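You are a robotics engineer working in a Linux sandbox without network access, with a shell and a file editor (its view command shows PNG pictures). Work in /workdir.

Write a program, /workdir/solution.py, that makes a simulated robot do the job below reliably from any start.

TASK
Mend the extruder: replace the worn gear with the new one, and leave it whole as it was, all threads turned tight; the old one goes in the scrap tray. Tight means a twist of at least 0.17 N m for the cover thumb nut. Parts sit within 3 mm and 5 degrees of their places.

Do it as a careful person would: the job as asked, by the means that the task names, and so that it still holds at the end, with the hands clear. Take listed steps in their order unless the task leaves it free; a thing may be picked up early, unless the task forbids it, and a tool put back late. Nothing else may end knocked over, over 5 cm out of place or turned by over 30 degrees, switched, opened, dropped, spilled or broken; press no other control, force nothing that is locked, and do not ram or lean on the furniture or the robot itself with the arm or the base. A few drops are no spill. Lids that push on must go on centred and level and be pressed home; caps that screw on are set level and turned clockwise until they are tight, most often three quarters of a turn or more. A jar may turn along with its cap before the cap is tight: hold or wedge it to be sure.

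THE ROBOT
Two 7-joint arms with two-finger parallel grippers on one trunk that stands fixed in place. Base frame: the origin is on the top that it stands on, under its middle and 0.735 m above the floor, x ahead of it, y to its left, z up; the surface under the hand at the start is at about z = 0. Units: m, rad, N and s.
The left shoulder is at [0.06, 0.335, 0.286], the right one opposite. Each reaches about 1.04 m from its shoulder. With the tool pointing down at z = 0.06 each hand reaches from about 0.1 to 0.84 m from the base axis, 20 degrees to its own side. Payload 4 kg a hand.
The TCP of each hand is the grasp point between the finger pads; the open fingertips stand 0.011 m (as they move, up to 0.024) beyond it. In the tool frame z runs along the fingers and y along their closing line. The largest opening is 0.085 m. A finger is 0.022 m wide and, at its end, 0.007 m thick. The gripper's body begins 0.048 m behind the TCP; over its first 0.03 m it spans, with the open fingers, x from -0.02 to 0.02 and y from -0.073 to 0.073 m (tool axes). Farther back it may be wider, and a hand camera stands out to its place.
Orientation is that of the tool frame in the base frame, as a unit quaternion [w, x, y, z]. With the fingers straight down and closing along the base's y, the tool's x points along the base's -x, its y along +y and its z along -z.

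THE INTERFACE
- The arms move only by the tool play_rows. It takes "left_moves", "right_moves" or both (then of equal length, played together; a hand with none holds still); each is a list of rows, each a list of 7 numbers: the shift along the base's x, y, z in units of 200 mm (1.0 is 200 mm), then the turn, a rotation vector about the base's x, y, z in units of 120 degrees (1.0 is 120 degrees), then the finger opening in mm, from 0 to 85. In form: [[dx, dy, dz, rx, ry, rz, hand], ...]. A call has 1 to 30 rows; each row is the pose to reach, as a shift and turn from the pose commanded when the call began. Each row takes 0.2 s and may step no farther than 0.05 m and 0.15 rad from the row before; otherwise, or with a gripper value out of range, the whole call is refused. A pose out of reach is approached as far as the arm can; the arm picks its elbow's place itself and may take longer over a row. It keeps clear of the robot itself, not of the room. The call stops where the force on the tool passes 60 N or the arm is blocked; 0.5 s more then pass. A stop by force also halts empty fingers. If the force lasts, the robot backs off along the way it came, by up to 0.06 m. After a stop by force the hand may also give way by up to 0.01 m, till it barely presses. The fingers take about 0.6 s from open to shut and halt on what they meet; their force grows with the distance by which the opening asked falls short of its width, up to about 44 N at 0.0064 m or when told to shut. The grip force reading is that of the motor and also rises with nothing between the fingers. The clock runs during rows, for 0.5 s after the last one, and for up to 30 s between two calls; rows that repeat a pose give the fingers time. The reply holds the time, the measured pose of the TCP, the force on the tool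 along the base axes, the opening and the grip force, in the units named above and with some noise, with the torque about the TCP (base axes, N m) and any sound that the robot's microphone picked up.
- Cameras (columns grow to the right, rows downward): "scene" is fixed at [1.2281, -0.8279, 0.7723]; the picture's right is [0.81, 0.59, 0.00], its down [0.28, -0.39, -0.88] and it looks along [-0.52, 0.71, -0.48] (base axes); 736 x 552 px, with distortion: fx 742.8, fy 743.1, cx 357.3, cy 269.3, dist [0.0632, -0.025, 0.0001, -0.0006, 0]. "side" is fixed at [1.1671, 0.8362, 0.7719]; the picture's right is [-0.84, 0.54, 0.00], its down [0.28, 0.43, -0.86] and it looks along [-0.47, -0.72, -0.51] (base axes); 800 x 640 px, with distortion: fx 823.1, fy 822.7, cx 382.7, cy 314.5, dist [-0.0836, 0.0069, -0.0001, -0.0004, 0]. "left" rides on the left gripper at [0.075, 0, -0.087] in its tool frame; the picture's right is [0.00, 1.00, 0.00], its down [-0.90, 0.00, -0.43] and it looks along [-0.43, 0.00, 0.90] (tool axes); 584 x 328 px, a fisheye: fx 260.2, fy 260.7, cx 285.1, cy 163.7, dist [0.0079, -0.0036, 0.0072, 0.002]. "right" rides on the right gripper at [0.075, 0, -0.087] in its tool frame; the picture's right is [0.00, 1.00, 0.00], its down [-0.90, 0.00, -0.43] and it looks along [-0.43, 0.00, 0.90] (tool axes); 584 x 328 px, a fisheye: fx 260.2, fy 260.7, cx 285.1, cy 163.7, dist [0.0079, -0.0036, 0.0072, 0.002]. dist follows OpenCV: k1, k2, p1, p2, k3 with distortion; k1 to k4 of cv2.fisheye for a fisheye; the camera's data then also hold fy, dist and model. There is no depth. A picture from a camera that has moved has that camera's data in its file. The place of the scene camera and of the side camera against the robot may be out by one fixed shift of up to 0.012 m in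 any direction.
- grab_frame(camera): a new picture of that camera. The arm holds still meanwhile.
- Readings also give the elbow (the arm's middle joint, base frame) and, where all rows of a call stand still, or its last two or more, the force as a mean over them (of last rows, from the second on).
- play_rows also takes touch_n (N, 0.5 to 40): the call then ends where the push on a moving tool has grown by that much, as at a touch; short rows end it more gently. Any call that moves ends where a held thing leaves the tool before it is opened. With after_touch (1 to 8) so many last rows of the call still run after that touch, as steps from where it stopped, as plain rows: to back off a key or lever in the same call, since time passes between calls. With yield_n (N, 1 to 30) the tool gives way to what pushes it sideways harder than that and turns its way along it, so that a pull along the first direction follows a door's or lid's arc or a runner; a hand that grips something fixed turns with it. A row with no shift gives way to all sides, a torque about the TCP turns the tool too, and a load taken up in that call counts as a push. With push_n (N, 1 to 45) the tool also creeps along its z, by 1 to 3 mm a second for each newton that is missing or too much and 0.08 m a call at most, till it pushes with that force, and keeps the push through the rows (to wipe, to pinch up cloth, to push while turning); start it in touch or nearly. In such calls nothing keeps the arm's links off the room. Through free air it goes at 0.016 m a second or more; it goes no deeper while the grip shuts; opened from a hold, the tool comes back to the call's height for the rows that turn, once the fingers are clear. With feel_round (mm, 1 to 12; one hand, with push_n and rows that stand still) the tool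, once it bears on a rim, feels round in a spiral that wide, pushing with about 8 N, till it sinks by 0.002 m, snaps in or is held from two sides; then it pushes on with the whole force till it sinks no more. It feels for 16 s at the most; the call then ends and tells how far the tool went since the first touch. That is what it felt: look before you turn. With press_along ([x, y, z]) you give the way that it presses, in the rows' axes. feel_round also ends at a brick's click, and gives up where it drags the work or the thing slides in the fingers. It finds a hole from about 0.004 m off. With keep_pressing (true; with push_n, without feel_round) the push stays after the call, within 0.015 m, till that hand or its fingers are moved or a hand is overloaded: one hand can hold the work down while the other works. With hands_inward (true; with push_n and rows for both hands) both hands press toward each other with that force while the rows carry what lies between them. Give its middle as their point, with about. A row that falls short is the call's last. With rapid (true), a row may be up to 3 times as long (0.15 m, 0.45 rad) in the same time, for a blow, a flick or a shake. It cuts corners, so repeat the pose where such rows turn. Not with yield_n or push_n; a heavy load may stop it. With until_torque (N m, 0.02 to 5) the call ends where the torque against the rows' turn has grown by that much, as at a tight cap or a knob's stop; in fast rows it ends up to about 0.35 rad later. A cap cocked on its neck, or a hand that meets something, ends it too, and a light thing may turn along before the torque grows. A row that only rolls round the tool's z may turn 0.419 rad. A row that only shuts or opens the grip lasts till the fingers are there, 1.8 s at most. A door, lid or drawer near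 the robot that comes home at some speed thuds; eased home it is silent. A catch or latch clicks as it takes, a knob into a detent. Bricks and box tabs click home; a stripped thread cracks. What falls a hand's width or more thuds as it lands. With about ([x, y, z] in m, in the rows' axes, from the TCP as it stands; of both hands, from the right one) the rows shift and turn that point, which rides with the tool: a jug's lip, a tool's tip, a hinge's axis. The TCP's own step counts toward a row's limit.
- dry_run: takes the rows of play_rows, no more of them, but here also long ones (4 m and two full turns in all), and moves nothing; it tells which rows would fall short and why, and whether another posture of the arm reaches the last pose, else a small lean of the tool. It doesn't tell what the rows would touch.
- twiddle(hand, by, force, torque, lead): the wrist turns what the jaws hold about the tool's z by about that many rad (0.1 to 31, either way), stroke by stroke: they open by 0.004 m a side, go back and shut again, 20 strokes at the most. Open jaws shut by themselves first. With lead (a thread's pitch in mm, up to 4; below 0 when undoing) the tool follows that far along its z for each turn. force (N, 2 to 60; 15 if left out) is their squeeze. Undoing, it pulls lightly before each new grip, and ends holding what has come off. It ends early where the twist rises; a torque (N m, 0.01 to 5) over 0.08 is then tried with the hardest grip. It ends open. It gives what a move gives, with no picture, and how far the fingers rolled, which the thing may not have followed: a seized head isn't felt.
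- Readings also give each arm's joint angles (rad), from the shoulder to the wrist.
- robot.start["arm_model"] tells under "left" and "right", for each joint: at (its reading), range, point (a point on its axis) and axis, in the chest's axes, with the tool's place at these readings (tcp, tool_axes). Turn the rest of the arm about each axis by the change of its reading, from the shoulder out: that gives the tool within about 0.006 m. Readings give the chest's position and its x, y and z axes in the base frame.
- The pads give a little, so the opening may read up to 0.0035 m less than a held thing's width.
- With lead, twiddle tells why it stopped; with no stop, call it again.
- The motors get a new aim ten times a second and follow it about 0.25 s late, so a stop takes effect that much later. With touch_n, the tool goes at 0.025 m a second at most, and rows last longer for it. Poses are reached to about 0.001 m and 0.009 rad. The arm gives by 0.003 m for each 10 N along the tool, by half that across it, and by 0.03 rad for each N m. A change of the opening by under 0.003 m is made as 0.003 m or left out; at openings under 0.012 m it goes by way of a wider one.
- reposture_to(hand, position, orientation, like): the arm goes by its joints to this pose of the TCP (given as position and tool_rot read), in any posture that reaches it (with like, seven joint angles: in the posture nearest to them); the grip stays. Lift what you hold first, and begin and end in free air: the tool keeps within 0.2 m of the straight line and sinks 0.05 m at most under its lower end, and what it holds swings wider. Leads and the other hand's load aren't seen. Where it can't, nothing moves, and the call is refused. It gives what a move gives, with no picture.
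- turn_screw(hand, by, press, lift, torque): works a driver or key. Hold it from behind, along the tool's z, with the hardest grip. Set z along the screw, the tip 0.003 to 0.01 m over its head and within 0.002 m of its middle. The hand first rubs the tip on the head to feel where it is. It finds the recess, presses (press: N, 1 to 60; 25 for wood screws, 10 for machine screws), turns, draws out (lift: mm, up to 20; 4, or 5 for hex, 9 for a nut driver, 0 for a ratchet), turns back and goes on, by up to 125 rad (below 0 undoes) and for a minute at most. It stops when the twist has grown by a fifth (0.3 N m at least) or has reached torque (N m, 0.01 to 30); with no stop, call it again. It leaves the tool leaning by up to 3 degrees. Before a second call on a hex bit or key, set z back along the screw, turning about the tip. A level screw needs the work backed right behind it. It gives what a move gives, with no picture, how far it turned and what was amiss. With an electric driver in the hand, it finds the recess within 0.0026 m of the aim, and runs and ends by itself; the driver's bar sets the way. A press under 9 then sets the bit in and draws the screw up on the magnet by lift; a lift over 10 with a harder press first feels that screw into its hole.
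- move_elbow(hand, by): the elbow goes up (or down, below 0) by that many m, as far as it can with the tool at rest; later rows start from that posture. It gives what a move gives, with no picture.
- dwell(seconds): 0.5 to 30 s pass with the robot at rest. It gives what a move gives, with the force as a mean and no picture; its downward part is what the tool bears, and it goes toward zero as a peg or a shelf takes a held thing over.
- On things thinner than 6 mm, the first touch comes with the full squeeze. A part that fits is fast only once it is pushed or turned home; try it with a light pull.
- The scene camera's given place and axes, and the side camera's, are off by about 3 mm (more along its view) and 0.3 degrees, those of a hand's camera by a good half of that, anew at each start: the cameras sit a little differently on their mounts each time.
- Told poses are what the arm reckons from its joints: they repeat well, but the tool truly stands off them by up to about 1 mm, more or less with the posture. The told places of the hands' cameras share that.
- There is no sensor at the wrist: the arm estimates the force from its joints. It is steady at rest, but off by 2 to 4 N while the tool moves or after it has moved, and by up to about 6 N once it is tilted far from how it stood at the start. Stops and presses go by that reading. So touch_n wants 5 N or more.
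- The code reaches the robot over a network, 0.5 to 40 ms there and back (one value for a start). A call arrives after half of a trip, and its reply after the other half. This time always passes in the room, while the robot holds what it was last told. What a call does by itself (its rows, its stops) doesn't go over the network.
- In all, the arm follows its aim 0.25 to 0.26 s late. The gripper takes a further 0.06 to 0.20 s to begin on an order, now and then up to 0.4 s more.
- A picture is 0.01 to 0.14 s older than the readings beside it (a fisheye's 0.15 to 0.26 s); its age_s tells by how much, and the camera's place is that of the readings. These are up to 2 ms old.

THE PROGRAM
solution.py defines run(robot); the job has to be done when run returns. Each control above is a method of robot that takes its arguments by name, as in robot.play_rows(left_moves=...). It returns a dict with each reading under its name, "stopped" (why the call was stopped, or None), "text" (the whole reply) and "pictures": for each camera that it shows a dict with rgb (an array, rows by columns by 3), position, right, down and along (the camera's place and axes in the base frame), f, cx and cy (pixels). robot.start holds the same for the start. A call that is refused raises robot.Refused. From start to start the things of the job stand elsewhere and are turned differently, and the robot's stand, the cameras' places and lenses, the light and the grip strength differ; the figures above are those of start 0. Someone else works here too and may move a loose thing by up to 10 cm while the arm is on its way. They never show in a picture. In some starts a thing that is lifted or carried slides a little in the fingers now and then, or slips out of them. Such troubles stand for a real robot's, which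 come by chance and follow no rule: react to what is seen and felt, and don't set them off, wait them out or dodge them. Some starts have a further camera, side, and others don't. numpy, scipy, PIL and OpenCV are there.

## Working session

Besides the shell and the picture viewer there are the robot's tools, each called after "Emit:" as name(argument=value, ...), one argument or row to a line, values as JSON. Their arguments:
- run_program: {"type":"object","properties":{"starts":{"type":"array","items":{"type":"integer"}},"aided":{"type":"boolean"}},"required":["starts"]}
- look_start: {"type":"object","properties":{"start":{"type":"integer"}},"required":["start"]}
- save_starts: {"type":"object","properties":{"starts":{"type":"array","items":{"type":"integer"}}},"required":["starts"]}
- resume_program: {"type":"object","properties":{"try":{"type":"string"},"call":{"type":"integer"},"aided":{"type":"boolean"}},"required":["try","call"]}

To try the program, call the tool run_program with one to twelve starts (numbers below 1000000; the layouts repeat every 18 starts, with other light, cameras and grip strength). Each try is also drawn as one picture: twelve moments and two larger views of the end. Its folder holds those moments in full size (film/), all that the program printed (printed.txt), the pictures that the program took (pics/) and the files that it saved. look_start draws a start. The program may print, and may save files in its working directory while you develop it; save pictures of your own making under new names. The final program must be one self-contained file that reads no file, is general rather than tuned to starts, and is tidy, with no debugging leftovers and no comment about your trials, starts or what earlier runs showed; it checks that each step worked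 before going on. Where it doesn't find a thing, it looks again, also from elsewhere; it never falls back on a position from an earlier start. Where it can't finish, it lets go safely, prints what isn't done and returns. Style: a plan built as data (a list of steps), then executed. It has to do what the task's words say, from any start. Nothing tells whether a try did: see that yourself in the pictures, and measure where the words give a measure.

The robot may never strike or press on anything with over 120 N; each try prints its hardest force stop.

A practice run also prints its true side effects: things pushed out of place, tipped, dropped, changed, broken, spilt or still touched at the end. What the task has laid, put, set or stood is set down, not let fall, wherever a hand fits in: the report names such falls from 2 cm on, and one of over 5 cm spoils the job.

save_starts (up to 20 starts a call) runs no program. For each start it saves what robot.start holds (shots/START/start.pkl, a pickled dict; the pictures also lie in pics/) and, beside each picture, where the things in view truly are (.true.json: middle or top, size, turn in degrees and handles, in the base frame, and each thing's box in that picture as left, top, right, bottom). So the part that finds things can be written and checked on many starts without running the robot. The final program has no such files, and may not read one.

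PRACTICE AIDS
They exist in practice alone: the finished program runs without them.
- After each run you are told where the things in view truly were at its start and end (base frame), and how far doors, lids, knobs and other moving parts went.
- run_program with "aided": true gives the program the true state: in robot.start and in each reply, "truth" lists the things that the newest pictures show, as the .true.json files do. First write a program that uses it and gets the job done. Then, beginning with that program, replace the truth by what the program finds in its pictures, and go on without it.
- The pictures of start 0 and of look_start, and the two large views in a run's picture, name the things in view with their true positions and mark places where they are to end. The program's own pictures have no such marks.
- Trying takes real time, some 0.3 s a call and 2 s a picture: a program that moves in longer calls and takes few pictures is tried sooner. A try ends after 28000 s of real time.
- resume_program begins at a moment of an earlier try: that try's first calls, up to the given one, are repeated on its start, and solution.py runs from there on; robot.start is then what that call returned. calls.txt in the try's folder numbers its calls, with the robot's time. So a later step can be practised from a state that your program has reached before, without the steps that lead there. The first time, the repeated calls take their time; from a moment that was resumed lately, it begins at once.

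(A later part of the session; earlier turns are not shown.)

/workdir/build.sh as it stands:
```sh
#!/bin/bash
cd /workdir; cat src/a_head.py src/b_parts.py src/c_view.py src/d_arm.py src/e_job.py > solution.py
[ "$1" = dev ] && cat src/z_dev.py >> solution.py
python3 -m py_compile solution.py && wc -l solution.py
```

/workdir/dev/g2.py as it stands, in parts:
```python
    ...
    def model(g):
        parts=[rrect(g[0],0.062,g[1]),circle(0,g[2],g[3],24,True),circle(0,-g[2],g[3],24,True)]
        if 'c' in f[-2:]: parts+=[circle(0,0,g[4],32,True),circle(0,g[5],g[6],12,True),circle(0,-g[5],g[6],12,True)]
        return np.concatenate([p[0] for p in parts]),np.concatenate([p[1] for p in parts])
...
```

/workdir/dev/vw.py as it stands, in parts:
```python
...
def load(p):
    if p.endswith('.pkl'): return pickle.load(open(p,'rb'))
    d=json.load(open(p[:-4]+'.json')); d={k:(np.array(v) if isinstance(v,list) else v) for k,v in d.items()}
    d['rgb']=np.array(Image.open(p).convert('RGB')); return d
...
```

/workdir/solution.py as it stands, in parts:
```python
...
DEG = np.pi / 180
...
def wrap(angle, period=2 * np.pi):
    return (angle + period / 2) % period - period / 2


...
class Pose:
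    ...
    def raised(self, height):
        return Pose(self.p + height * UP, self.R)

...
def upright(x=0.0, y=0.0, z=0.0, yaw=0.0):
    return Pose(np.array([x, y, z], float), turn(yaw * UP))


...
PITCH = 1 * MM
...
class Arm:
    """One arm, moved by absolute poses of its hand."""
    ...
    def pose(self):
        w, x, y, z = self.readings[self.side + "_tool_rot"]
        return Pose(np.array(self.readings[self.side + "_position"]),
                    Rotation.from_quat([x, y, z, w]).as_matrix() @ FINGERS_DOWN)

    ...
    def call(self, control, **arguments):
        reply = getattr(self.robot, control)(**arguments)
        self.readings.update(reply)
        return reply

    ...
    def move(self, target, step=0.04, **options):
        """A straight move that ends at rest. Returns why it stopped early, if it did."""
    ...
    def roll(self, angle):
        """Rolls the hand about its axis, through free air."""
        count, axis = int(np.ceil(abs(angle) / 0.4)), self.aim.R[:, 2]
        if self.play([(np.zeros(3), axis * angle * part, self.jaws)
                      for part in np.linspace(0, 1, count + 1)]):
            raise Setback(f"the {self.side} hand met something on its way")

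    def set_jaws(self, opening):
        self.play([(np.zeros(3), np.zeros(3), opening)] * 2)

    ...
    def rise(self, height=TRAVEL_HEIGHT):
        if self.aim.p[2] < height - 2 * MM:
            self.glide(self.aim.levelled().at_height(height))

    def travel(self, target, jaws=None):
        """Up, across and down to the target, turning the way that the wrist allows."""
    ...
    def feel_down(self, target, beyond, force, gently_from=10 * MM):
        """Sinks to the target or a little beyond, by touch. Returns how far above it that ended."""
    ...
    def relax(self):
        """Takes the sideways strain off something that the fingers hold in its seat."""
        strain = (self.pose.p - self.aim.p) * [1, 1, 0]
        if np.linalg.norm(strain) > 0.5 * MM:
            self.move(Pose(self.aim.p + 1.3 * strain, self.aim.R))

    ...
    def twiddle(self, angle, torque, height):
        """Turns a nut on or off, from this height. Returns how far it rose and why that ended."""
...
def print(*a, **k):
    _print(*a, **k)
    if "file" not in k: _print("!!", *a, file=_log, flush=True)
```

Emit:
run_program(
  starts=[2027,2028,2029,2030,2031,2032,2033,2034,2035,2036,2037,2038],
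)

```text
start 2027: the program ran to its end; ended at 1192 s after 359 calls; force stops 0; side effects: none; picture: runs/039_start2027/film.png
truly, at the start (base frame, m): new gear middle [0.47, -0.12, 0.024], turned 94.0 degrees; idler arm middle [0.58, -0.049, 0.086], turned 90.0 degrees; shaft bearing middle [0.57, -0.07, 0.099], turned 90.0 degrees; gear cover middle [0.57, -0.07, 0.098], turned 90.0 degrees; cover thumb nut middle [0.57, -0.122, 0.108], turned 90.0 degrees; cover thumb nut middle [0.57, -0.018, 0.108], turned 90.0 degrees; worn gear middle [0.57, -0.07, 0.082], turned 90.0 degrees; extruder scrap top [0.542, 0.114, 0.015], turned -118.0 degrees; scrap tray middle [0.542, 0.114, 0.023], turned -118.0 degrees; leaflet middle [0.266, -0.084, 0.133], turned 90.0 degrees; extruder body middle [0.57, -0.07, 0.059], turned 90.0 degrees; extruder service board middle [0.57, -0.07, 0.011], turned 90.0 degrees
truly, at the end (base frame, m): new gear middle [0.568, -0.069, 0.082], turned 90.0 degrees; idler arm middle [0.577, -0.048, 0.086], turned 91.0 degrees; shaft bearing middle [0.568, -0.069, 0.099], turned 91.0 degrees; gear cover middle [0.569, -0.07, 0.098], turned 91.0 degrees; cover thumb nut middle [0.569, -0.121, 0.108], turned -7.0 degrees; cover thumb nut middle [0.568, -0.017, 0.108], turned -1.0 degrees; worn gear middle [0.541, 0.115, 0.028], turned 117.0 degrees; extruder scrap top [0.542, 0.115, 0.015], turned -118.0 degrees; leaflet middle [0.266, -0.084, 0.133], turned 90.0 degrees; scrap tray middle [0.542, 0.115, 0.023], turned -118.0 degrees
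The extruder is whole again with its new gear, and the worn gear is in the tray.

start 2028: the program ran to its end; ended at 1167 s after 337 calls; force stops 0; side effects: none; picture: runs/039_start2028/film.png
truly, at the start (base frame, m): new gear middle [0.431, -0.26, 0.024], turned -127.0 degrees; idler arm middle [0.53, -0.149, 0.086], turned 90.0 degrees; shaft bearing middle [0.52, -0.17, 0.099], turned 90.0 degrees; gear cover middle [0.52, -0.17, 0.098], turned 90.0 degrees; cover thumb nut middle [0.52, -0.222, 0.108], turned 90.0 degrees; cover thumb nut middle [0.52, -0.118, 0.108], turned 90.0 degrees; worn gear middle [0.52, -0.17, 0.082], turned 90.0 degrees; extruder scrap top [0.595, 0.055, 0.015], turned 90.0 degrees; scrap tray middle [0.595, 0.055, 0.023], turned 90.0 degrees; leaflet middle [0.242, -0.174, 0.133], turned 93.0 degrees; extruder body middle [0.52, -0.17, 0.059], turned 90.0 degrees; extruder service board middle [0.52, -0.17, 0.011], turned 90.0 degrees
truly, at the end (base frame, m): new gear middle [0.52, -0.17, 0.082], turned -126.0 degrees; idler arm middle [0.53, -0.15, 0.086], turned 90.0 degrees; shaft bearing middle [0.52, -0.17, 0.099], turned 90.0 degrees; gear cover middle [0.52, -0.17, 0.098], turned 90.0 degrees; cover thumb nut middle [0.52, -0.222, 0.108], turned 16.0 degrees; cover thumb nut middle [0.519, -0.118, 0.108], turned 11.0 degrees; worn gear middle [0.595, 0.057, 0.028], turned 144.0 degrees; extruder scrap top [0.595, 0.055, 0.015], turned 90.0 degrees; leaflet middle [0.242, -0.174, 0.133], turned 93.0 degrees; extruder body middle [0.52, -0.17, 0.059], turned 90.0 degrees; extruder service board middle [0.52, -0.17, 0.011], turned 90.0 degrees
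The extruder is whole again with its new gear, and the worn gear is in the tray.

start 2029: the program ran to its end; ended at 1175 s after 340 calls; force stops 0; side effects: none; picture: runs/039_start2029/film.png
truly, at the start (base frame, m): new gear middle [0.466, -0.094, 0.024], turned 60.0 degrees; idler arm middle [0.58, -0.049, 0.086], turned 90.0 degrees; shaft bearing middle [0.57, -0.07, 0.099], turned 90.0 degrees; gear cover middle [0.57, -0.07, 0.098], turned 90.0 degrees; cover thumb nut middle [0.57, -0.122, 0.108], turned 90.0 degrees; cover thumb nut middle [0.57, -0.018, 0.108], turned 90.0 degrees; worn gear middle [0.57, -0.07, 0.082], turned 90.0 degrees; extruder scrap top [0.473, 0.095, 0.015], turned -152.0 degrees; scrap tray middle [0.473, 0.095, 0.023], turned -152.0 degrees; extruder body middle [0.57, -0.07, 0.059], turned 90.0 degrees; leaflet middle [0.269, -0.09, 0.133], turned 97.0 degrees; extruder service board middle [0.57, -0.07, 0.011], turned 90.0 degrees
truly, at the end (base frame, m): new gear middle [0.57, -0.07, 0.082], turned 54.0 degrees; idler arm middle [0.58, -0.05, 0.086], turned 90.0 degrees; shaft bearing middle [0.57, -0.07, 0.099], turned 89.0 degrees; gear cover middle [0.571, -0.07, 0.098], turned 90.0 degrees; cover thumb nut middle [0.57, -0.122, 0.108], turned -11.0 degrees; cover thumb nut middle [0.571, -0.018, 0.108], turned 20.0 degrees; worn gear middle [0.474, 0.097, 0.028], turned 83.0 degrees; extruder scrap top [0.473, 0.095, 0.015], turned -152.0 degrees; leaflet middle [0.269, -0.09, 0.133], turned 97.0 degrees; scrap tray middle [0.473, 0.095, 0.023], turned -152.0 degrees
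The extruder is whole again with its new gear, and the worn gear is in the tray.

start 2030: the program ran to its end; ended at 1202 s after 357 calls; force stops 0; side effects: none; picture: runs/039_start2030/film.png
truly, at the start (base frame, m): new gear middle [0.408, 0.058, 0.024], turned -172.0 degrees; idler arm middle [0.529, 0.001, 0.086], turned 90.0 degrees; shaft bearing middle [0.52, -0.02, 0.099], turned 90.0 degrees; gear cover middle [0.52, -0.02, 0.098], turned 90.0 degrees; cover thumb nut middle [0.52, -0.072, 0.108], turned 90.0 degrees; cover thumb nut middle [0.52, 0.032, 0.108], turned 90.0 degrees; worn gear middle [0.52, -0.02, 0.082], turned 90.0 degrees; extruder scrap top [0.595, 0.205, 0.015], turned 90.0 degrees; extruder body middle [0.52, -0.02, 0.059], turned 90.0 degrees; leaflet middle [0.228, -0.036, 0.133], turned 83.0 degrees; extruder service board middle [0.52, -0.02, 0.011], turned 90.0 degrees; scrap tray middle [0.595, 0.205, 0.023], turned 90.0 degrees
truly, at the end (base frame, m): new gear middle [0.52, -0.02, 0.082], turned -162.0 degrees; idler arm middle [0.529, 0.001, 0.086], turned 90.0 degrees; shaft bearing middle [0.52, -0.02, 0.099], turned 92.0 degrees; gear cover middle [0.52, -0.021, 0.098], turned 90.0 degrees; cover thumb nut middle [0.52, -0.072, 0.108], turned 14.0 degrees; cover thumb nut middle [0.52, 0.032, 0.108], turned 2.0 degrees; worn gear middle [0.597, 0.205, 0.028], turned 143.0 degrees; extruder scrap top [0.595, 0.205, 0.015], turned 90.0 degrees; scrap tray middle [0.595, 0.205, 0.023], turned 90.0 degrees
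The extruder is whole again with its new gear, and the worn gear is in the tray.

start 2031: the program ran to its end; ended at 1236 s after 375 calls; force stops 0; side effects: none; picture: runs/039_start2031/film.png
truly, at the start (base frame, m): new gear middle [0.675, -0.061, 0.024], turned -37.0 degrees; idler arm middle [0.58, -0.049, 0.086], turned 90.0 degrees; shaft bearing middle [0.57, -0.07, 0.099], turned 90.0 degrees; gear cover middle [0.57, -0.07, 0.098], turned 90.0 degrees; cover thumb nut middle [0.57, -0.122, 0.108], turned 90.0 degrees; cover thumb nut middle [0.57, -0.018, 0.108], turned 90.0 degrees; worn gear middle [0.57, -0.07, 0.082], turned 90.0 degrees; extruder scrap top [0.645, 0.155, 0.015], turned 90.0 degrees; leaflet middle [0.264, -0.079, 0.133], turned 89.0 degrees; extruder body middle [0.57, -0.07, 0.059], turned 90.0 degrees; scrap tray middle [0.645, 0.155, 0.023], turned 90.0 degrees; extruder service board middle [0.57, -0.07, 0.011], turned 90.0 degrees
truly, at the end (base frame, m): new gear middle [0.571, -0.07, 0.082], turned -53.0 degrees; idler arm middle [0.58, -0.05, 0.086], turned 91.0 degrees; shaft bearing middle [0.571, -0.07, 0.099], turned 90.0 degrees; gear cover middle [0.571, -0.07, 0.098], turned 90.0 degrees; cover thumb nut middle [0.571, -0.122, 0.108], turned 13.0 degrees; cover thumb nut middle [0.57, -0.018, 0.108], turned 19.0 degrees; worn gear middle [0.647, 0.154, 0.028], turned 36.0 degrees; extruder scrap top [0.645, 0.155, 0.015], turned 90.0 degrees; leaflet middle [0.264, -0.079, 0.133], turned 89.0 degrees; scrap tray middle [0.645, 0.155, 0.023], turned 90.0 degrees
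The extruder is whole again with its new gear, and the worn gear is in the tray.

start 2032: the program ran to its end; ended at 1201 s after 360 calls; force stops 0; side effects: none; picture: runs/039_start2032/film.png
truly, at the start (base frame, m): new gear middle [0.672, -0.093, 0.024], turned 132.0 degrees; idler arm middle [0.58, -0.049, 0.086], turned 90.0 degrees; shaft bearing middle [0.57, -0.07, 0.099], turned 90.0 degrees; gear cover middle [0.57, -0.07, 0.098], turned 90.0 degrees; cover thumb nut middle [0.57, -0.122, 0.108], turned 90.0 degrees; cover thumb nut middle [0.57, -0.018, 0.108], turned 90.0 degrees; worn gear middle [0.57, -0.07, 0.082], turned 90.0 degrees; extruder scrap top [0.645, 0.084, 0.015], turned 174.0 degrees; leaflet middle [0.27, -0.042, 0.133], turned 95.0 degrees; scrap tray middle [0.645, 0.084, 0.023], turned 174.0 degrees; extruder body middle [0.57, -0.07, 0.059], turned 90.0 degrees; extruder service board middle [0.57, -0.07, 0.011], turned 90.0 degrees
truly, at the end (base frame, m): new gear middle [0.571, -0.07, 0.082], turned 127.0 degrees; idler arm middle [0.581, -0.049, 0.086], turned 90.0 degrees; shaft bearing middle [0.571, -0.07, 0.099], turned 89.0 degrees; gear cover middle [0.571, -0.07, 0.098], turned 89.0 degrees; cover thumb nut middle [0.571, -0.122, 0.108], turned 8.0 degrees; cover thumb nut middle [0.571, -0.018, 0.108], turned -31.0 degrees; worn gear middle [0.647, 0.084, 0.028], turned 84.0 degrees; extruder scrap top [0.645, 0.084, 0.015], turned 174.0 degrees; leaflet middle [0.27, -0.042, 0.133], turned 95.0 degrees
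The extruder is whole again with its new gear, and the worn gear is in the tray.

start 2033: the program ran to its end; ended at 1165 s after 340 calls; force stops 0; side effects: none; picture: runs/039_start2033/film.png
truly, at the start (base frame, m): new gear middle [0.468, 0.021, 0.024], turned -23.0 degrees; idler arm middle [0.58, -0.099, 0.086], turned 90.0 degrees; shaft bearing middle [0.57, -0.12, 0.099], turned 90.0 degrees; gear cover middle [0.57, -0.12, 0.098], turned 90.0 degrees; cover thumb nut middle [0.57, -0.172, 0.108], turned 90.0 degrees; cover thumb nut middle [0.57, -0.068, 0.108], turned 90.0 degrees; worn gear middle [0.57, -0.12, 0.082], turned 90.0 degrees; extruder scrap top [0.58, 0.06, 0.015], turned 15.0 degrees; scrap tray middle [0.58, 0.06, 0.023], turned 15.0 degrees; leaflet middle [0.281, -0.142, 0.133], turned 92.0 degrees; extruder body middle [0.57, -0.12, 0.059], turned 90.0 degrees; extruder service board middle [0.57, -0.12, 0.011], turned 90.0 degrees
truly, at the end (base frame, m): new gear middle [0.57, -0.12, 0.082], turned -17.0 degrees; idler arm middle [0.579, -0.1, 0.086], turned 90.0 degrees; shaft bearing middle [0.57, -0.12, 0.099], turned 90.0 degrees; gear cover middle [0.569, -0.12, 0.098], turned 90.0 degrees; cover thumb nut middle [0.57, -0.172, 0.108], turned 21.0 degrees; cover thumb nut middle [0.569, -0.068, 0.108], turned 16.0 degrees; worn gear middle [0.58, 0.061, 0.028], turned 93.0 degrees; extruder scrap top [0.58, 0.06, 0.015], turned 15.0 degrees; leaflet middle [0.281, -0.142, 0.133], turned 92.0 degrees; extruder body middle [0.569, -0.12, 0.059], turned 90.0 degrees; extruder service board middle [0.57, -0.12, 0.011], turned 90.0 degrees
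The extruder is whole again with its new gear, and the worn gear is in the tray.

start 2034: the program ran to its end; ended at 1211 s after 372 calls; force stops 0; side effects: none; picture: runs/039_start2034/film.png
truly, at the start (base frame, m): new gear middle [0.652, -0.092, 0.024], turned 102.0 degrees; idler arm middle [0.58, -0.049, 0.086], turned 90.0 degrees; shaft bearing middle [0.57, -0.07, 0.099], turned 90.0 degrees; gear cover middle [0.57, -0.07, 0.098], turned 90.0 degrees; cover thumb nut middle [0.57, -0.122, 0.108], turned 90.0 degrees; cover thumb nut middle [0.57, -0.018, 0.108], turned 90.0 degrees; worn gear middle [0.57, -0.07, 0.082], turned 90.0 degrees; extruder scrap top [0.645, 0.155, 0.015], turned 90.0 degrees; leaflet middle [0.291, -0.098, 0.133], turned 94.0 degrees; scrap tray middle [0.645, 0.155, 0.023], turned 90.0 degrees; extruder body middle [0.57, -0.07, 0.059], turned 90.0 degrees; extruder service board middle [0.57, -0.07, 0.011], turned 90.0 degrees
truly, at the end (base frame, m): new gear middle [0.569, -0.07, 0.082], turned -162.0 degrees; idler arm middle [0.579, -0.05, 0.086], turned 90.0 degrees; shaft bearing middle [0.569, -0.071, 0.099], turned 90.0 degrees; gear cover middle [0.569, -0.071, 0.098], turned 90.0 degrees; cover thumb nut middle [0.569, -0.122, 0.108], turned 9.0 degrees; cover thumb nut middle [0.569, -0.018, 0.108], turned 14.0 degrees; worn gear middle [0.648, 0.154, 0.028], turned 142.0 degrees; extruder scrap top [0.645, 0.155, 0.015], turned 90.0 degrees; leaflet middle [0.291, -0.098, 0.133], turned 94.0 degrees; scrap tray middle [0.645, 0.155, 0.023], turned 90.0 degrees
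The extruder is whole again with its new gear, and the worn gear is in the tray.

start 2035: the program ran to its end; ended at 1206 s after 359 calls; force stops 0; side effects: none; picture: runs/039_start2035/film.png
truly, at the start (base frame, m): new gear middle [0.472, -0.012, 0.024], turned -68.0 degrees; idler arm middle [0.579, -0.049, 0.086], turned 90.0 degrees; shaft bearing middle [0.57, -0.07, 0.099], turned 90.0 degrees; gear cover middle [0.57, -0.07, 0.098], turned 90.0 degrees; cover thumb nut middle [0.57, -0.122, 0.108], turned 90.0 degrees; cover thumb nut middle [0.57, -0.018, 0.108], turned 90.0 degrees; worn gear middle [0.57, -0.07, 0.082], turned 90.0 degrees; extruder scrap top [0.645, 0.155, 0.015], turned 90.0 degrees; extruder body middle [0.57, -0.07, 0.059], turned 90.0 degrees; extruder service board middle [0.57, -0.07, 0.011], turned 90.0 degrees; leaflet middle [0.282, -0.069, 0.133], turned 88.0 degrees
truly, at the end (base frame, m): new gear middle [0.57, -0.071, 0.082], turned -71.0 degrees; idler arm middle [0.579, -0.05, 0.086], turned 91.0 degrees; shaft bearing middle [0.57, -0.071, 0.099], turned 104.0 degrees; gear cover middle [0.57, -0.072, 0.098], turned 90.0 degrees; cover thumb nut middle [0.571, -0.123, 0.108], turned 10.0 degrees; cover thumb nut middle [0.57, -0.019, 0.108], turned 16.0 degrees; worn gear middle [0.647, 0.155, 0.028], turned 143.0 degrees; extruder scrap top [0.645, 0.155, 0.015], turned 90.0 degrees; leaflet middle [0.282, -0.069, 0.133], turned 88.0 degrees; scrap tray middle [0.645, 0.155, 0.023], turned 90.0 degrees
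The extruder is whole again with its new gear, and the worn gear is in the tray.

start 2036: the program ran to its end; ended at 1249 s after 399 calls; force stops 0; side effects: none; picture: runs/039_start2036/film.png
truly, at the start (base frame, m): new gear middle [0.51, 0.254, 0.024], turned -136.0 degrees; idler arm middle [0.579, 0.051, 0.086], turned 90.0 degrees; shaft bearing middle [0.57, 0.03, 0.099], turned 90.0 degrees; gear cover middle [0.57, 0.03, 0.098], turned 90.0 degrees; cover thumb nut middle [0.57, -0.022, 0.108], turned 90.0 degrees; cover thumb nut middle [0.57, 0.082, 0.108], turned 90.0 degrees; worn gear middle [0.57, 0.03, 0.082], turned 90.0 degrees; extruder scrap top [0.645, 0.255, 0.015], turned 90.0 degrees; leaflet middle [0.293, 0.05, 0.133], turned 93.0 degrees; extruder body middle [0.57, 0.03, 0.059], turned 90.0 degrees; extruder service board middle [0.57, 0.03, 0.011], turned 90.0 degrees; scrap tray middle [0.645, 0.255, 0.023], turned 90.0 degrees
truly, at the end (base frame, m): new gear middle [0.568, 0.029, 0.082], turned -126.0 degrees; idler arm middle [0.578, 0.05, 0.086], turned 89.0 degrees; shaft bearing middle [0.569, 0.029, 0.099], turned 90.0 degrees; gear cover middle [0.568, 0.029, 0.098], turned 90.0 degrees; cover thumb nut middle [0.569, -0.023, 0.108], turned 10.0 degrees; cover thumb nut middle [0.569, 0.081, 0.108], turned 1.0 degrees; worn gear middle [0.647, 0.257, 0.028], turned 36.0 degrees; extruder scrap top [0.645, 0.255, 0.015], turned 90.0 degrees; scrap tray middle [0.645, 0.255, 0.023], turned 90.0 degrees; leaflet middle [0.293, 0.05, 0.133], turned 93.0 degrees
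The extruder is whole again with its new gear, and the worn gear is in the tray.

start 2037: the program ran to its end; ended at 1170 s after 337 calls; force stops 0; side effects: none; picture: runs/039_start2037/film.png
truly, at the start (base frame, m): new gear middle [0.417, 0.028, 0.024], turned 160.0 degrees; idler arm middle [0.529, 0.001, 0.086], turned 90.0 degrees; shaft bearing middle [0.52, -0.02, 0.099], turned 90.0 degrees; gear cover middle [0.52, -0.02, 0.098], turned 90.0 degrees; cover thumb nut middle [0.52, -0.072, 0.108], turned 90.0 degrees; cover thumb nut middle [0.52, 0.032, 0.108], turned 90.0 degrees; worn gear middle [0.52, -0.02, 0.082], turned 90.0 degrees; extruder scrap top [0.446, 0.157, 0.015], turned -82.0 degrees; scrap tray middle [0.446, 0.157, 0.023], turned -82.0 degrees; leaflet middle [0.225, -0.001, 0.133], turned 82.0 degrees; extruder body middle [0.52, -0.02, 0.059], turned 90.0 degrees; extruder service board middle [0.52, -0.02, 0.011], turned 90.0 degrees
truly, at the end (base frame, m): new gear middle [0.52, -0.02, 0.082], turned 162.0 degrees; idler arm middle [0.53, 0.001, 0.086], turned 89.0 degrees; shaft bearing middle [0.52, -0.02, 0.099], turned 89.0 degrees; gear cover middle [0.52, -0.02, 0.098], turned 89.0 degrees; cover thumb nut middle [0.52, -0.072, 0.108], turned 14.0 degrees; cover thumb nut middle [0.521, 0.032, 0.108], turned 2.0 degrees; worn gear middle [0.445, 0.158, 0.028], turned 44.0 degrees; extruder scrap top [0.446, 0.157, 0.015], turned -82.0 degrees; scrap tray middle [0.446, 0.157, 0.023], turned -82.0 degrees
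The extruder is whole again with its new gear, and the worn gear is in the tray.

start 2038: the program ran to its end; ended at 1214 s after 370 calls; force stops 0; side effects: none; picture: runs/039_start2038/film.png
truly, at the start (base frame, m): new gear middle [0.565, 0.11, 0.024], turned 1.0 degrees; idler arm middle [0.58, -0.049, 0.086], turned 90.0 degrees; shaft bearing middle [0.57, -0.07, 0.099], turned 90.0 degrees; gear cover middle [0.57, -0.07, 0.098], turned 90.0 degrees; cover thumb nut middle [0.57, -0.122, 0.108], turned 90.0 degrees; cover thumb nut middle [0.57, -0.018, 0.108], turned 90.0 degrees; worn gear middle [0.57, -0.07, 0.082], turned 90.0 degrees; extruder scrap top [0.645, 0.155, 0.015], turned 90.0 degrees; leaflet middle [0.271, -0.097, 0.133], turned 99.0 degrees; extruder body middle [0.57, -0.07, 0.059], turned 90.0 degrees; extruder service board middle [0.57, -0.07, 0.011], turned 90.0 degrees; scrap tray middle [0.645, 0.155, 0.023], turned 90.0 degrees
truly, at the end (base frame, m): new gear middle [0.57, -0.07, 0.082], turned 36.0 degrees; idler arm middle [0.58, -0.049, 0.086], turned 90.0 degrees; shaft bearing middle [0.57, -0.07, 0.099], turned 88.0 degrees; gear cover middle [0.571, -0.07, 0.098], turned 90.0 degrees; cover thumb nut middle [0.57, -0.122, 0.108], turned 7.0 degrees; cover thumb nut middle [0.571, -0.018, 0.108], turned 25.0 degrees; worn gear middle [0.647, 0.153, 0.028], turned 37.0 degrees; extruder scrap top [0.645, 0.155, 0.015], turned 90.0 degrees; leaflet middle [0.271, -0.097, 0.133], turned 99.0 degrees; scrap tray middle [0.645, 0.155, 0.023], turned 90.0 degrees
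start thread second nut: the fingers did not get hold of the second nut
The extruder is whole again with its new gear, and the worn gear is in the tray.
```

```bash
cd /workdir; for d in runs/039_*; do echo "$d: tugs $(grep -c '= tug' $d/log.txt) examine $(grep -c '= examine' $d/log.txt) check_body $(grep -c '= check_body' $d/log.txt) covers $(grep -c '= check_cover' $d/log.txt) heard: $(grep -o 'heard: [a-z]*' $d/log.txt | sort | uniq -c | tr '\n' ' ') $(grep 'screw_down risen' $d/log.txt | tr -s ' \n' ' ')"; done; grep -B4 "screw_down risen" runs/039_start2032/log.txt | cut -c1-420; grep -B12 -A14 '!! start' runs/039_start2038/log.txt | cut -c1-210
```

```text
runs/039_start2027: tugs 2 examine 0 check_body 0 covers 6 heard:   = screw_down risen -0.11 = screw_down risen -0.05 
runs/039_start2028: tugs 2 examine 0 check_body 0 covers 6 heard:   = screw_down risen -0.07 = screw_down risen -0.07 
runs/039_start2029: tugs 2 examine 0 check_body 0 covers 6 heard:   = screw_down risen -0.11 = screw_down risen -0.05 
runs/039_start2030: tugs 2 examine 0 check_body 0 covers 6 heard:   = screw_down risen -0.06 = screw_down risen -0.07 
runs/039_start2031: tugs 2 examine 1 check_body 0 covers 6 heard:   = screw_down risen -0.07 = screw_down risen -0.05 
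runs/039_start2032: tugs 2 examine 0 check_body 0 covers 6 heard:   = screw_down risen -0.07 = screw_down risen -0.05 
runs/039_start2033: tugs 2 examine 0 check_body 0 covers 6 heard:   = screw_down risen -0.07 = screw_down risen -0.07 
runs/039_start2034: tugs 2 examine 0 check_body 0 covers 6 heard:   = screw_down risen -0.07 = screw_down risen -0.05 
runs/039_start2035: tugs 2 examine 0 check_body 0 covers 6 heard:   = screw_down risen -0.07 = screw_down risen -0.05 
runs/039_start2036: tugs 3 examine 0 check_body 0 covers 6 heard:   = screw_down risen -0.08 = screw_down risen -0.06 
runs/039_start2037: tugs 2 examine 0 check_body 0 covers 6 heard:   = screw_down risen -0.07 = screw_down risen -0.05 
runs/039_start2038: tugs 2 examine 0 check_body 0 covers 6 heard:   = screw_down risen -0.07 = screw_down risen -0.05 
  #296 t=961.1 r screw_down<outer {'hand': 'right', 'by': 6.283185307179586, 'force': 20, 'torque': 0.25, 'lead': 1.0} (570.9 -122.6 127.6) yaw-164.8 tilt0.6 F(0 0 -1) Tz0.01 o=37.2/0 w=-0.23 ez=0.59 ['fingers rolled: 4.8', 'strokes: 4', 'stopped: the twist at the wrist rose to the torque asked for']
  #297 t=962.8 r roll<screw_down  (570.6 -123.1 127.6) yaw-94.5 tilt0.3 F(0 -0 -2) Tz-0.15 o=37.2/0 w=0.48 ez=0.51 
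  #298 t=963.7 r move<twiddle  (571.0 -122.6 127.8) yaw-94.6 tilt0.3 F(0 -0 -2) Tz-0.15 o=37.2/0 w=0.48 ez=0.51 
  #299 t=975.0 r screw_down<outer {'hand': 'right', 'by': 6.283185307179586, 'force': 20, 'torque': 0.25, 'lead': 1.0} (570.7 -122.1 127.6) yaw-95.7 tilt0.3 F(1 -1 -1) Tz-0.02 o=37.2/0 w=0.47 ez=0.51 ['fingers rolled: 0.035', 'strokes: 2', 'stopped: the twist at the wrist rose to the torque asked for']
    = screw_down risen -0.07
--
  #347 t=1176.9 r screw_down<outer {'hand': 'right', 'by': 6.283185307179586, 'force': 20, 'torque': 0.25, 'lead': 1.0} (571.2 -17.8 128.7) yaw-136.5 tilt0.2 F(-0 0 -2) Tz-0.08 o=36.0/0 w=-0.10 ez=0.55 ['fingers rolled: 4.695', 'strokes: 4', 'stopped: the twist at the wrist rose to the torque asked for']
  #348 t=1178.5 r roll<screw_down  (571.2 -17.3 129.2) yaw-73.2 tilt0.1 F(0 -0 -1) Tz-0.14 o=36.0/0 w=0.74 ez=0.47 
  #349 t=1179.4 r move<twiddle  (571.1 -17.5 127.4) yaw-73.4 tilt0.2 F(0 -0 -1) Tz-0.06 o=36.0/0 w=0.74 ez=0.47 
  #350 t=1190.8 r screw_down<outer {'hand': 'right', 'by': 6.283185307179586, 'force': 20, 'torque': 0.25, 'lead': 1.0} (571.4 -17.1 127.3) yaw-76.4 tilt0.0 F(-0 -1 -0) Tz0.01 o=36.0/0 w=0.69 ez=0.47 ['fingers rolled: 0.035', 'strokes: 2', 'stopped: the twist at the wrist rose to the torque asked for']
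    = screw_down risen -0.05
STEP start thread second nut call 302
    = best_grasp 0 (540.7 51.3 36.5) yaw-89.9 tilt0.0 room 36
  #303 t=980.0 r move<glide  (569.8 -70.6 168.3) yaw-179.9 tilt0.3 F(1 1 -1) Tz-0.18 o=85.3/0 w=-0.43 ez=0.60 
  #304 t=982.0 r roll<travel  (570.1 -70.1 168.8) yaw-101.0 tilt0.3 F(-0 2 -1) Tz-0.04 o=38.3/0 w=0.44 ez=0.54 
  #305 t=983.5 r move<glide  (540.1 51.4 167.7) yaw-89.8 tilt0.1 F(0 1 -1) Tz0.05 o=38.3/0 w=0.49 ez=0.51 
  #306 t=984.8 r move<glide  (540.6 51.4 81.5) yaw-89.9 tilt0.1 F(1 1 -0) Tz0.17 o=38.3/0 w=0.44 ez=0.48 
  #307 t=984.8 PIC p055 right
    = spot second nut r20 (540.9 51.4 11.0) yaw0.1 tilt0.0 m1.50
  #308 t=985.8 r move<glide  (540.5 51.4 81.4) yaw-89.9 tilt0.1 F(1 1 -0) Tz0.16 o=38.3/0 w=0.44 ez=0.48 
  #309 t=988.3 r move<feel_down {'touch_n': 7} (541.0 51.7 36.2) yaw-89.9 tilt0.1 F(2 1 0) Tz0.18 o=38.3/0 w=0.41 ez=0.46 
    = feel_down short -0.3
  #310 t=989.8 r set_jaws<close_on  (541.0 51.7 36.1) yaw-89.9 tilt0.1 F(2 0 0) Tz0.22 o=0.0/31 w=0.41 ez=0.46 
!! start thread second nut: the fingers did not get hold of the second nut
  #311 t=991.1 r set_jaws<recover  (540.9 51.7 37.0) yaw-89.9 tilt0.1 F(2 1 -1) Tz0.16 o=29.9/0 w=0.41 ez=0.46 
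  #312 t=992.6 r move<glide  (540.6 51.7 168.3) yaw-89.9 tilt0.2 F(0 2 -2) Tz-0.06 o=29.9/0 w=0.50 ez=0.52 
    = best_grasp 0 (540.9 51.4 36.5) yaw-89.9 tilt0.0 room 36
  #313 t=993.9 r move<glide  (541.2 51.2 80.8) yaw-89.9 tilt0.1 F(0 0 -1) Tz0.20 o=38.9/0 w=0.43 ez=0.48 
  #314 t=993.9 PIC p056 right
    = spot second nut r20 None
    = spot second nut r110 (601.3 47.7 11.0) yaw0.1 tilt0.0 m1.49
    = best_grasp 0 (601.3 47.7 36.5) yaw-89.9 tilt0.0 room 32
  #315 t=995.4 r move<glide  (541.2 51.7 168.2) yaw-89.9 tilt0.2 F(1 2 -1) Tz-0.09 o=38.9/0 w=0.50 ez=0.52 
  #316 t=996.5 r move<glide  (600.8 47.4 167.4) yaw-89.8 tilt0.2 F(-0 2 -2) Tz0.00 o=38.9/0 w=0.67 ez=0.48 
  #317 t=997.8 r move<glide  (601.6 48.0 81.9) yaw-89.9 tilt0.1 F(-0 1 -0) Tz-0.01 o=38.9/0 w=0.61 ez=0.45 
  #318 t=997.8 PIC p057 right
    = spot second nut r20 (600.9 47.4 11.0) yaw0.1 tilt0.0 m1.41
  #319 t=998.7 r move<glide  (600.8 47.4 81.9) yaw-89.9 tilt0.1 F(0 1 -1) Tz-0.04 o=38.9/0 w=0.60 ez=0.45 
```

View /workdir/runs/039_start2038/film.png

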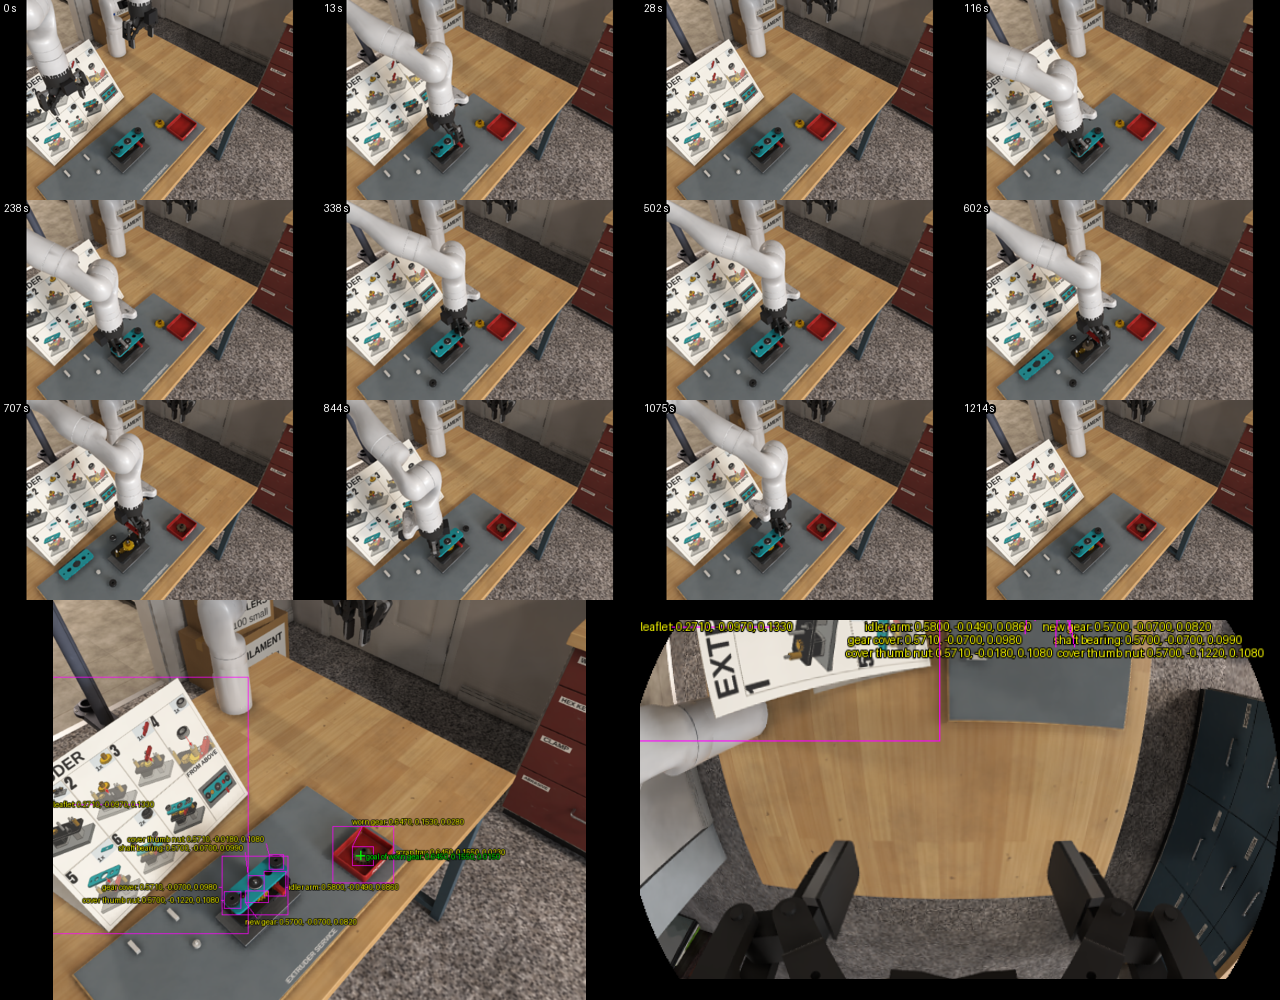

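```bash
cd /workdir; tail -3 runs/039_start2038/calls.txt | cut -c1-200; grep "check_cover" runs/039_start2038/log.txt | tail -1; grep -B2 "screw_down risen" runs/039_start2038/log.txt | cut -c1-140; ./build.sh >/dev/null; cp solution.py final_v039.py; cat >> solution.py <<'E'

def run(robot):
    start = dict(robot.start)
    if "arm_model" not in start:
        import pickle
        start = {**pickle.load(open("/workdir/dev/model.pkl", "rb")), **start}
    arm = Arm(robot, "right", start)
    def nuts():
        r = arm.call("grab_frame", camera="right")
        return [(round(t["centre"][1], 3), t["yaw"]) for t in r["truth"] if "thumb" in t["name"]]
    for y in (-0.018, -0.122):
        hand = upright(0.5705, y, 0.1268, arm.easy_yaw)
        arm.travel(hand.raised(0.03), 0.04); arm.feel_down(hand, 0, 8, gently_from=0)
        arm.set_jaws(0); arm.relax(); arm.set_jaws(0.04); arm.set_jaws(0); arm.relax()
        t0, y0 = arm.call("dwell", seconds=1)["right_torque"][2], arm.pose.yaw
        print("nut", y, nuts(), "opening", arm.opening, "t0", t0)
        for i in range(12):
            arm.move(arm.aim @ upright(yaw=-1.5 * DEG))
            t = arm.call("dwell", seconds=1)["right_torque"][2]
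            print(f"  hand {wrap(arm.pose.yaw - y0) / DEG:.1f} torque {t - t0:.3f}", nuts())
        arm.set_jaws(0.04)
        print("  open", arm.call("dwell", seconds=1)["right_torque"][2] - t0)
        arm.rise()
E
ls shots | head -3; python3 - <<'E'
import pickle,glob
d=pickle.load(open(sorted(glob.glob('/workdir/shots/*/start.pkl'))[0],'rb'))
pickle.dump({k:d[k] for k in ('arm_model','chest position')},open('/workdir/dev/model.pkl','wb'))
E
```

```text
368 1211.4 s play_rows
369 1211.4 s grab_frame
370 1214.5 s play_rows
    = check_cover (570.7 -70.1 0.0) yaw-0.4 tilt0.0
  #296 t=960.2 r move<twiddle  (569.0 -122.7 127.6) yaw-92.8 tilt0.3 F(1 0 -2) Tz0.02 o=36.8/0 w=0.52 ez=0.52 
  #297 t=971.6 r screw_down<outer {'hand': 'right', 'by': 6.283185307179586, 'force': 20, 'torque': 0.25, 'lead': 1.0} (569.9 -122.3 127.4) 
    = screw_down risen -0.07
--
  #359 t=1192.5 r move<twiddle  (571.1 -17.8 126.9) yaw-75.0 tilt0.2 F(1 1 -1) Tz-0.06 o=36.0/0 w=0.70 ez=0.46 
  #360 t=1204.0 r screw_down<outer {'hand': 'right', 'by': 6.283185307179586, 'force': 20, 'torque': 0.25, 'lead': 1.0} (570.9 -17.7 127.6) 
    = screw_down risen -0.05
0
1
10
```

Emit:
resume_program(
  try="039_start2038",
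  call=370,
  aided=true,
)

```text
start 2038: the program ran to its end; ended at 1305 s after 95 calls; force stops 0; side effects: none; picture: runs/040_start2038/film.png
truly, at the start (base frame, m): new gear middle [0.565, 0.11, 0.024], turned 1.0 degrees; idler arm middle [0.58, -0.049, 0.086], turned 90.0 degrees; shaft bearing middle [0.57, -0.07, 0.099], turned 90.0 degrees; gear cover middle [0.57, -0.07, 0.098], turned 90.0 degrees; cover thumb nut middle [0.57, -0.122, 0.108], turned 90.0 degrees; cover thumb nut middle [0.57, -0.018, 0.108], turned 90.0 degrees; worn gear middle [0.57, -0.07, 0.082], turned 90.0 degrees; extruder scrap top [0.645, 0.155, 0.015], turned 90.0 degrees; leaflet middle [0.271, -0.097, 0.133], turned 99.0 degrees; extruder body middle [0.57, -0.07, 0.059], turned 90.0 degrees; extruder service board middle [0.57, -0.07, 0.011], turned 90.0 degrees; scrap tray middle [0.645, 0.155, 0.023], turned 90.0 degrees
truly, at the end (base frame, m): new gear middle [0.57, -0.069, 0.082], turned 36.0 degrees; idler arm middle [0.579, -0.049, 0.086], turned 89.0 degrees; shaft bearing middle [0.57, -0.07, 0.099], turned 87.0 degrees; gear cover middle [0.57, -0.07, 0.098], turned 89.0 degrees; cover thumb nut middle [0.569, -0.122, 0.108], turned 1.0 degrees; cover thumb nut middle [0.571, -0.018, 0.108], turned 19.0 degrees; worn gear middle [0.647, 0.153, 0.028], turned 37.0 degrees; extruder scrap top [0.645, 0.155, 0.015], turned 90.0 degrees; extruder body middle [0.57, -0.07, 0.059], turned 89.0 degrees; extruder service board middle [0.57, -0.07, 0.011], turned 90.0 degrees; leaflet middle [0.271, -0.097, 0.133], turned 99.0 degrees; scrap tray middle [0.645, 0.155, 0.023], turned 90.0 degrees
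nut -0.018 [(-0.122, 7.0), (-0.018, 25.0)] opening 0.0244 t0 0.07
  hand -1.3 torque 0.240 [(-0.122, 7.0), (-0.018, 24.0)]
  hand -2.8 torque 0.170 [(-0.122, 7.0), (-0.018, 23.0)]
  hand -4.3 torque 0.130 [(-0.122, 7.0), (-0.018, 22.0)]
  hand -5.8 torque 0.160 [(-0.122, 7.0), (-0.018, 22.0)]
  hand -7.4 torque 0.060 [(-0.122, 7.0), (-0.018, 21.0)]
  hand -8.8 torque 0.170 [(-0.122, 7.0), (-0.018, 21.0)]
  hand -10.8 torque 0.240 [(-0.122, 7.0), (-0.018, 20.0)]
  hand -12.0 torque 0.310 [(-0.122, 7.0), (-0.018, 20.0)]
  hand -13.4 torque 0.250 [(-0.122, 7.0), (-0.018, 20.0)]
  hand -15.0 torque 0.070 [(-0.122, 7.0), (-0.018, 19.0)]
  hand -16.3 torque 0.030 [(-0.122, 7.0), (-0.018, 19.0)]
  hand -18.0 torque -0.010 [(-0.122, 7.0), (-0.018, 19.0)]
  open 0.07999999999999999
nut -0.122 [(-0.122, 7.0), (-0.018, 19.0)] opening 0.0244 t0 0.18
  hand -1.5 torque -0.070 [(-0.122, 7.0), (-0.018, 19.0)]
  hand -3.1 torque 0.110 [(-0.122, 7.0), (-0.018, 19.0)]
  hand -4.5 torque 0.070 [(-0.122, 7.0), (-0.018, 19.0)]
  hand -5.9 torque 0.080 [(-0.122, 7.0), (-0.018, 19.0)]
  hand -7.3 torque 0.060 [(-0.122, 7.0), (-0.018, 19.0)]
  hand -8.9 torque 0.150 [(-0.122, 6.0), (-0.018, 19.0)]
  hand -10.2 torque 0.230 [(-0.122, 6.0), (-0.018, 19.0)]
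  hand -11.8 torque 0.350 [(-0.122, 5.0), (-0.018, 19.0)]
  hand -13.3 torque 0.020 [(-0.122, 4.0), (-0.018, 19.0)]
  hand -14.8 torque 0.040 [(-0.122, 3.0), (-0.018, 19.0)]
  hand -16.3 torque -0.030 [(-0.122, 2.0), (-0.018, 19.0)]
  hand -17.8 torque 0.080 [(-0.122, 1.0), (-0.018, 19.0)]
  open -0.16999999999999998
```

```bash
cd /workdir; ./build.sh; cmp solution.py final_v039.py && echo "final build kept as final_v039.py"; cat >> solution.py <<'E'

def run(robot):
    import pickle
    arm = Arm(robot, "right", {**pickle.load(open("/workdir/dev/model.pkl", "rb")), **robot.start})
    def state():
        r = arm.call("grab_frame", camera="right")
        return [(t["yaw"], t.get("foot_top_z")) for t in r["truth"] if "thumb" in t["name"] and t["centre"][1] > -0.07]
    def tw(by, torque):
        arm.roll((1.0 if by > 0 else -0.3) - arm.wrist)
        rise, ending = arm.twiddle(by, torque, 0.1275)
        print(f"by {by} T {torque}: rolled {-rise / PITCH * 360:.0f} deg, {ending[:48]!r}, nut {state()}")
    hand = upright(0.5705, -0.018, 0.1275, arm.easy_yaw)
    arm.travel(hand.raised(0.03), 0.04); arm.feel_down(hand, 0, 8, gently_from=0)
    print("as left", state())
    tw(1.0, 0.17); tw(1.0, 0.17); tw(1.0, 0.25)
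    tw(-4.0, 0.8)
    for torque in (0.03, 0.05, 0.05, 0.08, 0.12, 0.17, 0.17, 0.25, 0.25, 0.3, 0.35, 0.45):
        tw(4.5, torque)
    arm.rise()
E
```

```text
1459 solution.py
final build kept as final_v039.py
```

Emit:
resume_program(
  try="039_start2038",
  call=370,
  aided=true,
)

```text
start 2038: the program ran to its end; ended at 1470 s after 69 calls; force stops 0; side effects: none; picture: runs/041_start2038/film.png
truly, at the start (base frame, m): new gear middle [0.565, 0.11, 0.024], turned 1.0 degrees; idler arm middle [0.58, -0.049, 0.086], turned 90.0 degrees; shaft bearing middle [0.57, -0.07, 0.099], turned 90.0 degrees; gear cover middle [0.57, -0.07, 0.098], turned 90.0 degrees; cover thumb nut middle [0.57, -0.122, 0.108], turned 90.0 degrees; cover thumb nut middle [0.57, -0.018, 0.108], turned 90.0 degrees; worn gear middle [0.57, -0.07, 0.082], turned 90.0 degrees; extruder scrap top [0.645, 0.155, 0.015], turned 90.0 degrees; leaflet middle [0.271, -0.097, 0.133], turned 99.0 degrees; extruder body middle [0.57, -0.07, 0.059], turned 90.0 degrees; extruder service board middle [0.57, -0.07, 0.011], turned 90.0 degrees; scrap tray middle [0.645, 0.155, 0.023], turned 90.0 degrees
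truly, at the end (base frame, m): new gear middle [0.57, -0.069, 0.082], turned 36.0 degrees; idler arm middle [0.58, -0.049, 0.086], turned 90.0 degrees; shaft bearing middle [0.57, -0.069, 0.099], turned 88.0 degrees; gear cover middle [0.571, -0.07, 0.098], turned 89.0 degrees; cover thumb nut middle [0.57, -0.122, 0.108], turned 8.0 degrees; cover thumb nut middle [0.571, -0.018, 0.108], turned 19.0 degrees; worn gear middle [0.647, 0.153, 0.028], turned 37.0 degrees; extruder scrap top [0.645, 0.155, 0.015], turned 90.0 degrees; extruder body middle [0.57, -0.07, 0.059], turned 89.0 degrees; extruder service board middle [0.57, -0.07, 0.011], turned 90.0 degrees; scrap tray middle [0.645, 0.155, 0.023], turned 90.0 degrees; leaflet middle [0.271, -0.097, 0.133], turned 99.0 degrees
as left [(25.0, [0.101, 0.115])]
by 1.0 T 0.17: rolled 0 deg, 'the twist at the wrist rose to the torque asked ', nut [(20.0, [0.101, 0.115])]
by 1.0 T 0.17: rolled 0 deg, 'the twist at the wrist rose to the torque asked ', nut [(17.0, [0.101, 0.115])]
by 1.0 T 0.25: rolled 2 deg, 'the twist at the wrist rose to the torque asked ', nut [(15.0, [0.101, 0.115])]
by -4.0 T 0.8: rolled -229 deg, '', nut [(-131.0, [0.101, 0.115])]
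by 4.5 T 0.03: rolled 71 deg, 'the twist at the wrist rose to the torque asked ', nut [(158.0, [0.101, 0.115])]
by 4.5 T 0.05: rolled 98 deg, 'the twist at the wrist rose to the torque asked ', nut [(54.0, [0.101, 0.115])]
by 4.5 T 0.05: rolled 0 deg, 'the twist at the wrist rose to the torque asked ', nut [(52.0, [0.101, 0.115])]
by 4.5 T 0.08: rolled 1 deg, 'the twist at the wrist rose to the torque asked ', nut [(50.0, [0.101, 0.115])]
by 4.5 T 0.12: rolled 2 deg, 'the twist at the wrist rose to the torque asked ', nut [(44.0, [0.101, 0.115])]
by 4.5 T 0.17: rolled 2 deg, 'the twist at the wrist rose to the torque asked ', nut [(38.0, [0.101, 0.115])]
by 4.5 T 0.17: rolled 1 deg, 'the twist at the wrist rose to the torque asked ', nut [(37.0, [0.101, 0.115])]
by 4.5 T 0.25: rolled 2 deg, 'the twist at the wrist rose to the torque asked ', nut [(34.0, [0.101, 0.115])]
by 4.5 T 0.25: rolled 2 deg, 'the twist at the wrist rose to the torque asked ', nut [(31.0, [0.101, 0.115])]
by 4.5 T 0.3: rolled 11 deg, 'the twist at the wrist rose to the torque asked ', nut [(22.0, [0.101, 0.115])]
by 4.5 T 0.35: rolled 16 deg, 'the twist at the wrist rose to the torque asked ', nut [(20.0, [0.101, 0.115])]
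by 4.5 T 0.45: rolled 22 deg, 'the twist at the wrist rose to the torque asked ', nut [(19.0, [0.101, 0.115])]
```

```bash
cd /workdir; ./build.sh
```

```text
1459 solution.py
```

```bash
cd /workdir; cmp solution.py final_v039.py && echo same; grep -nE "open\(|pickle|truth|LOG|print\(" solution.py; grep -niE "trial|\bruns?\b|start [0-9]|debug" solution.py
```

```text
same
1446:            print(f"{describe(step)}: {trouble}")
1458:    print("Not done: " + ", ".join(map(describe, left_to_do)) if left_to_do else
1450:def run(robot):
```

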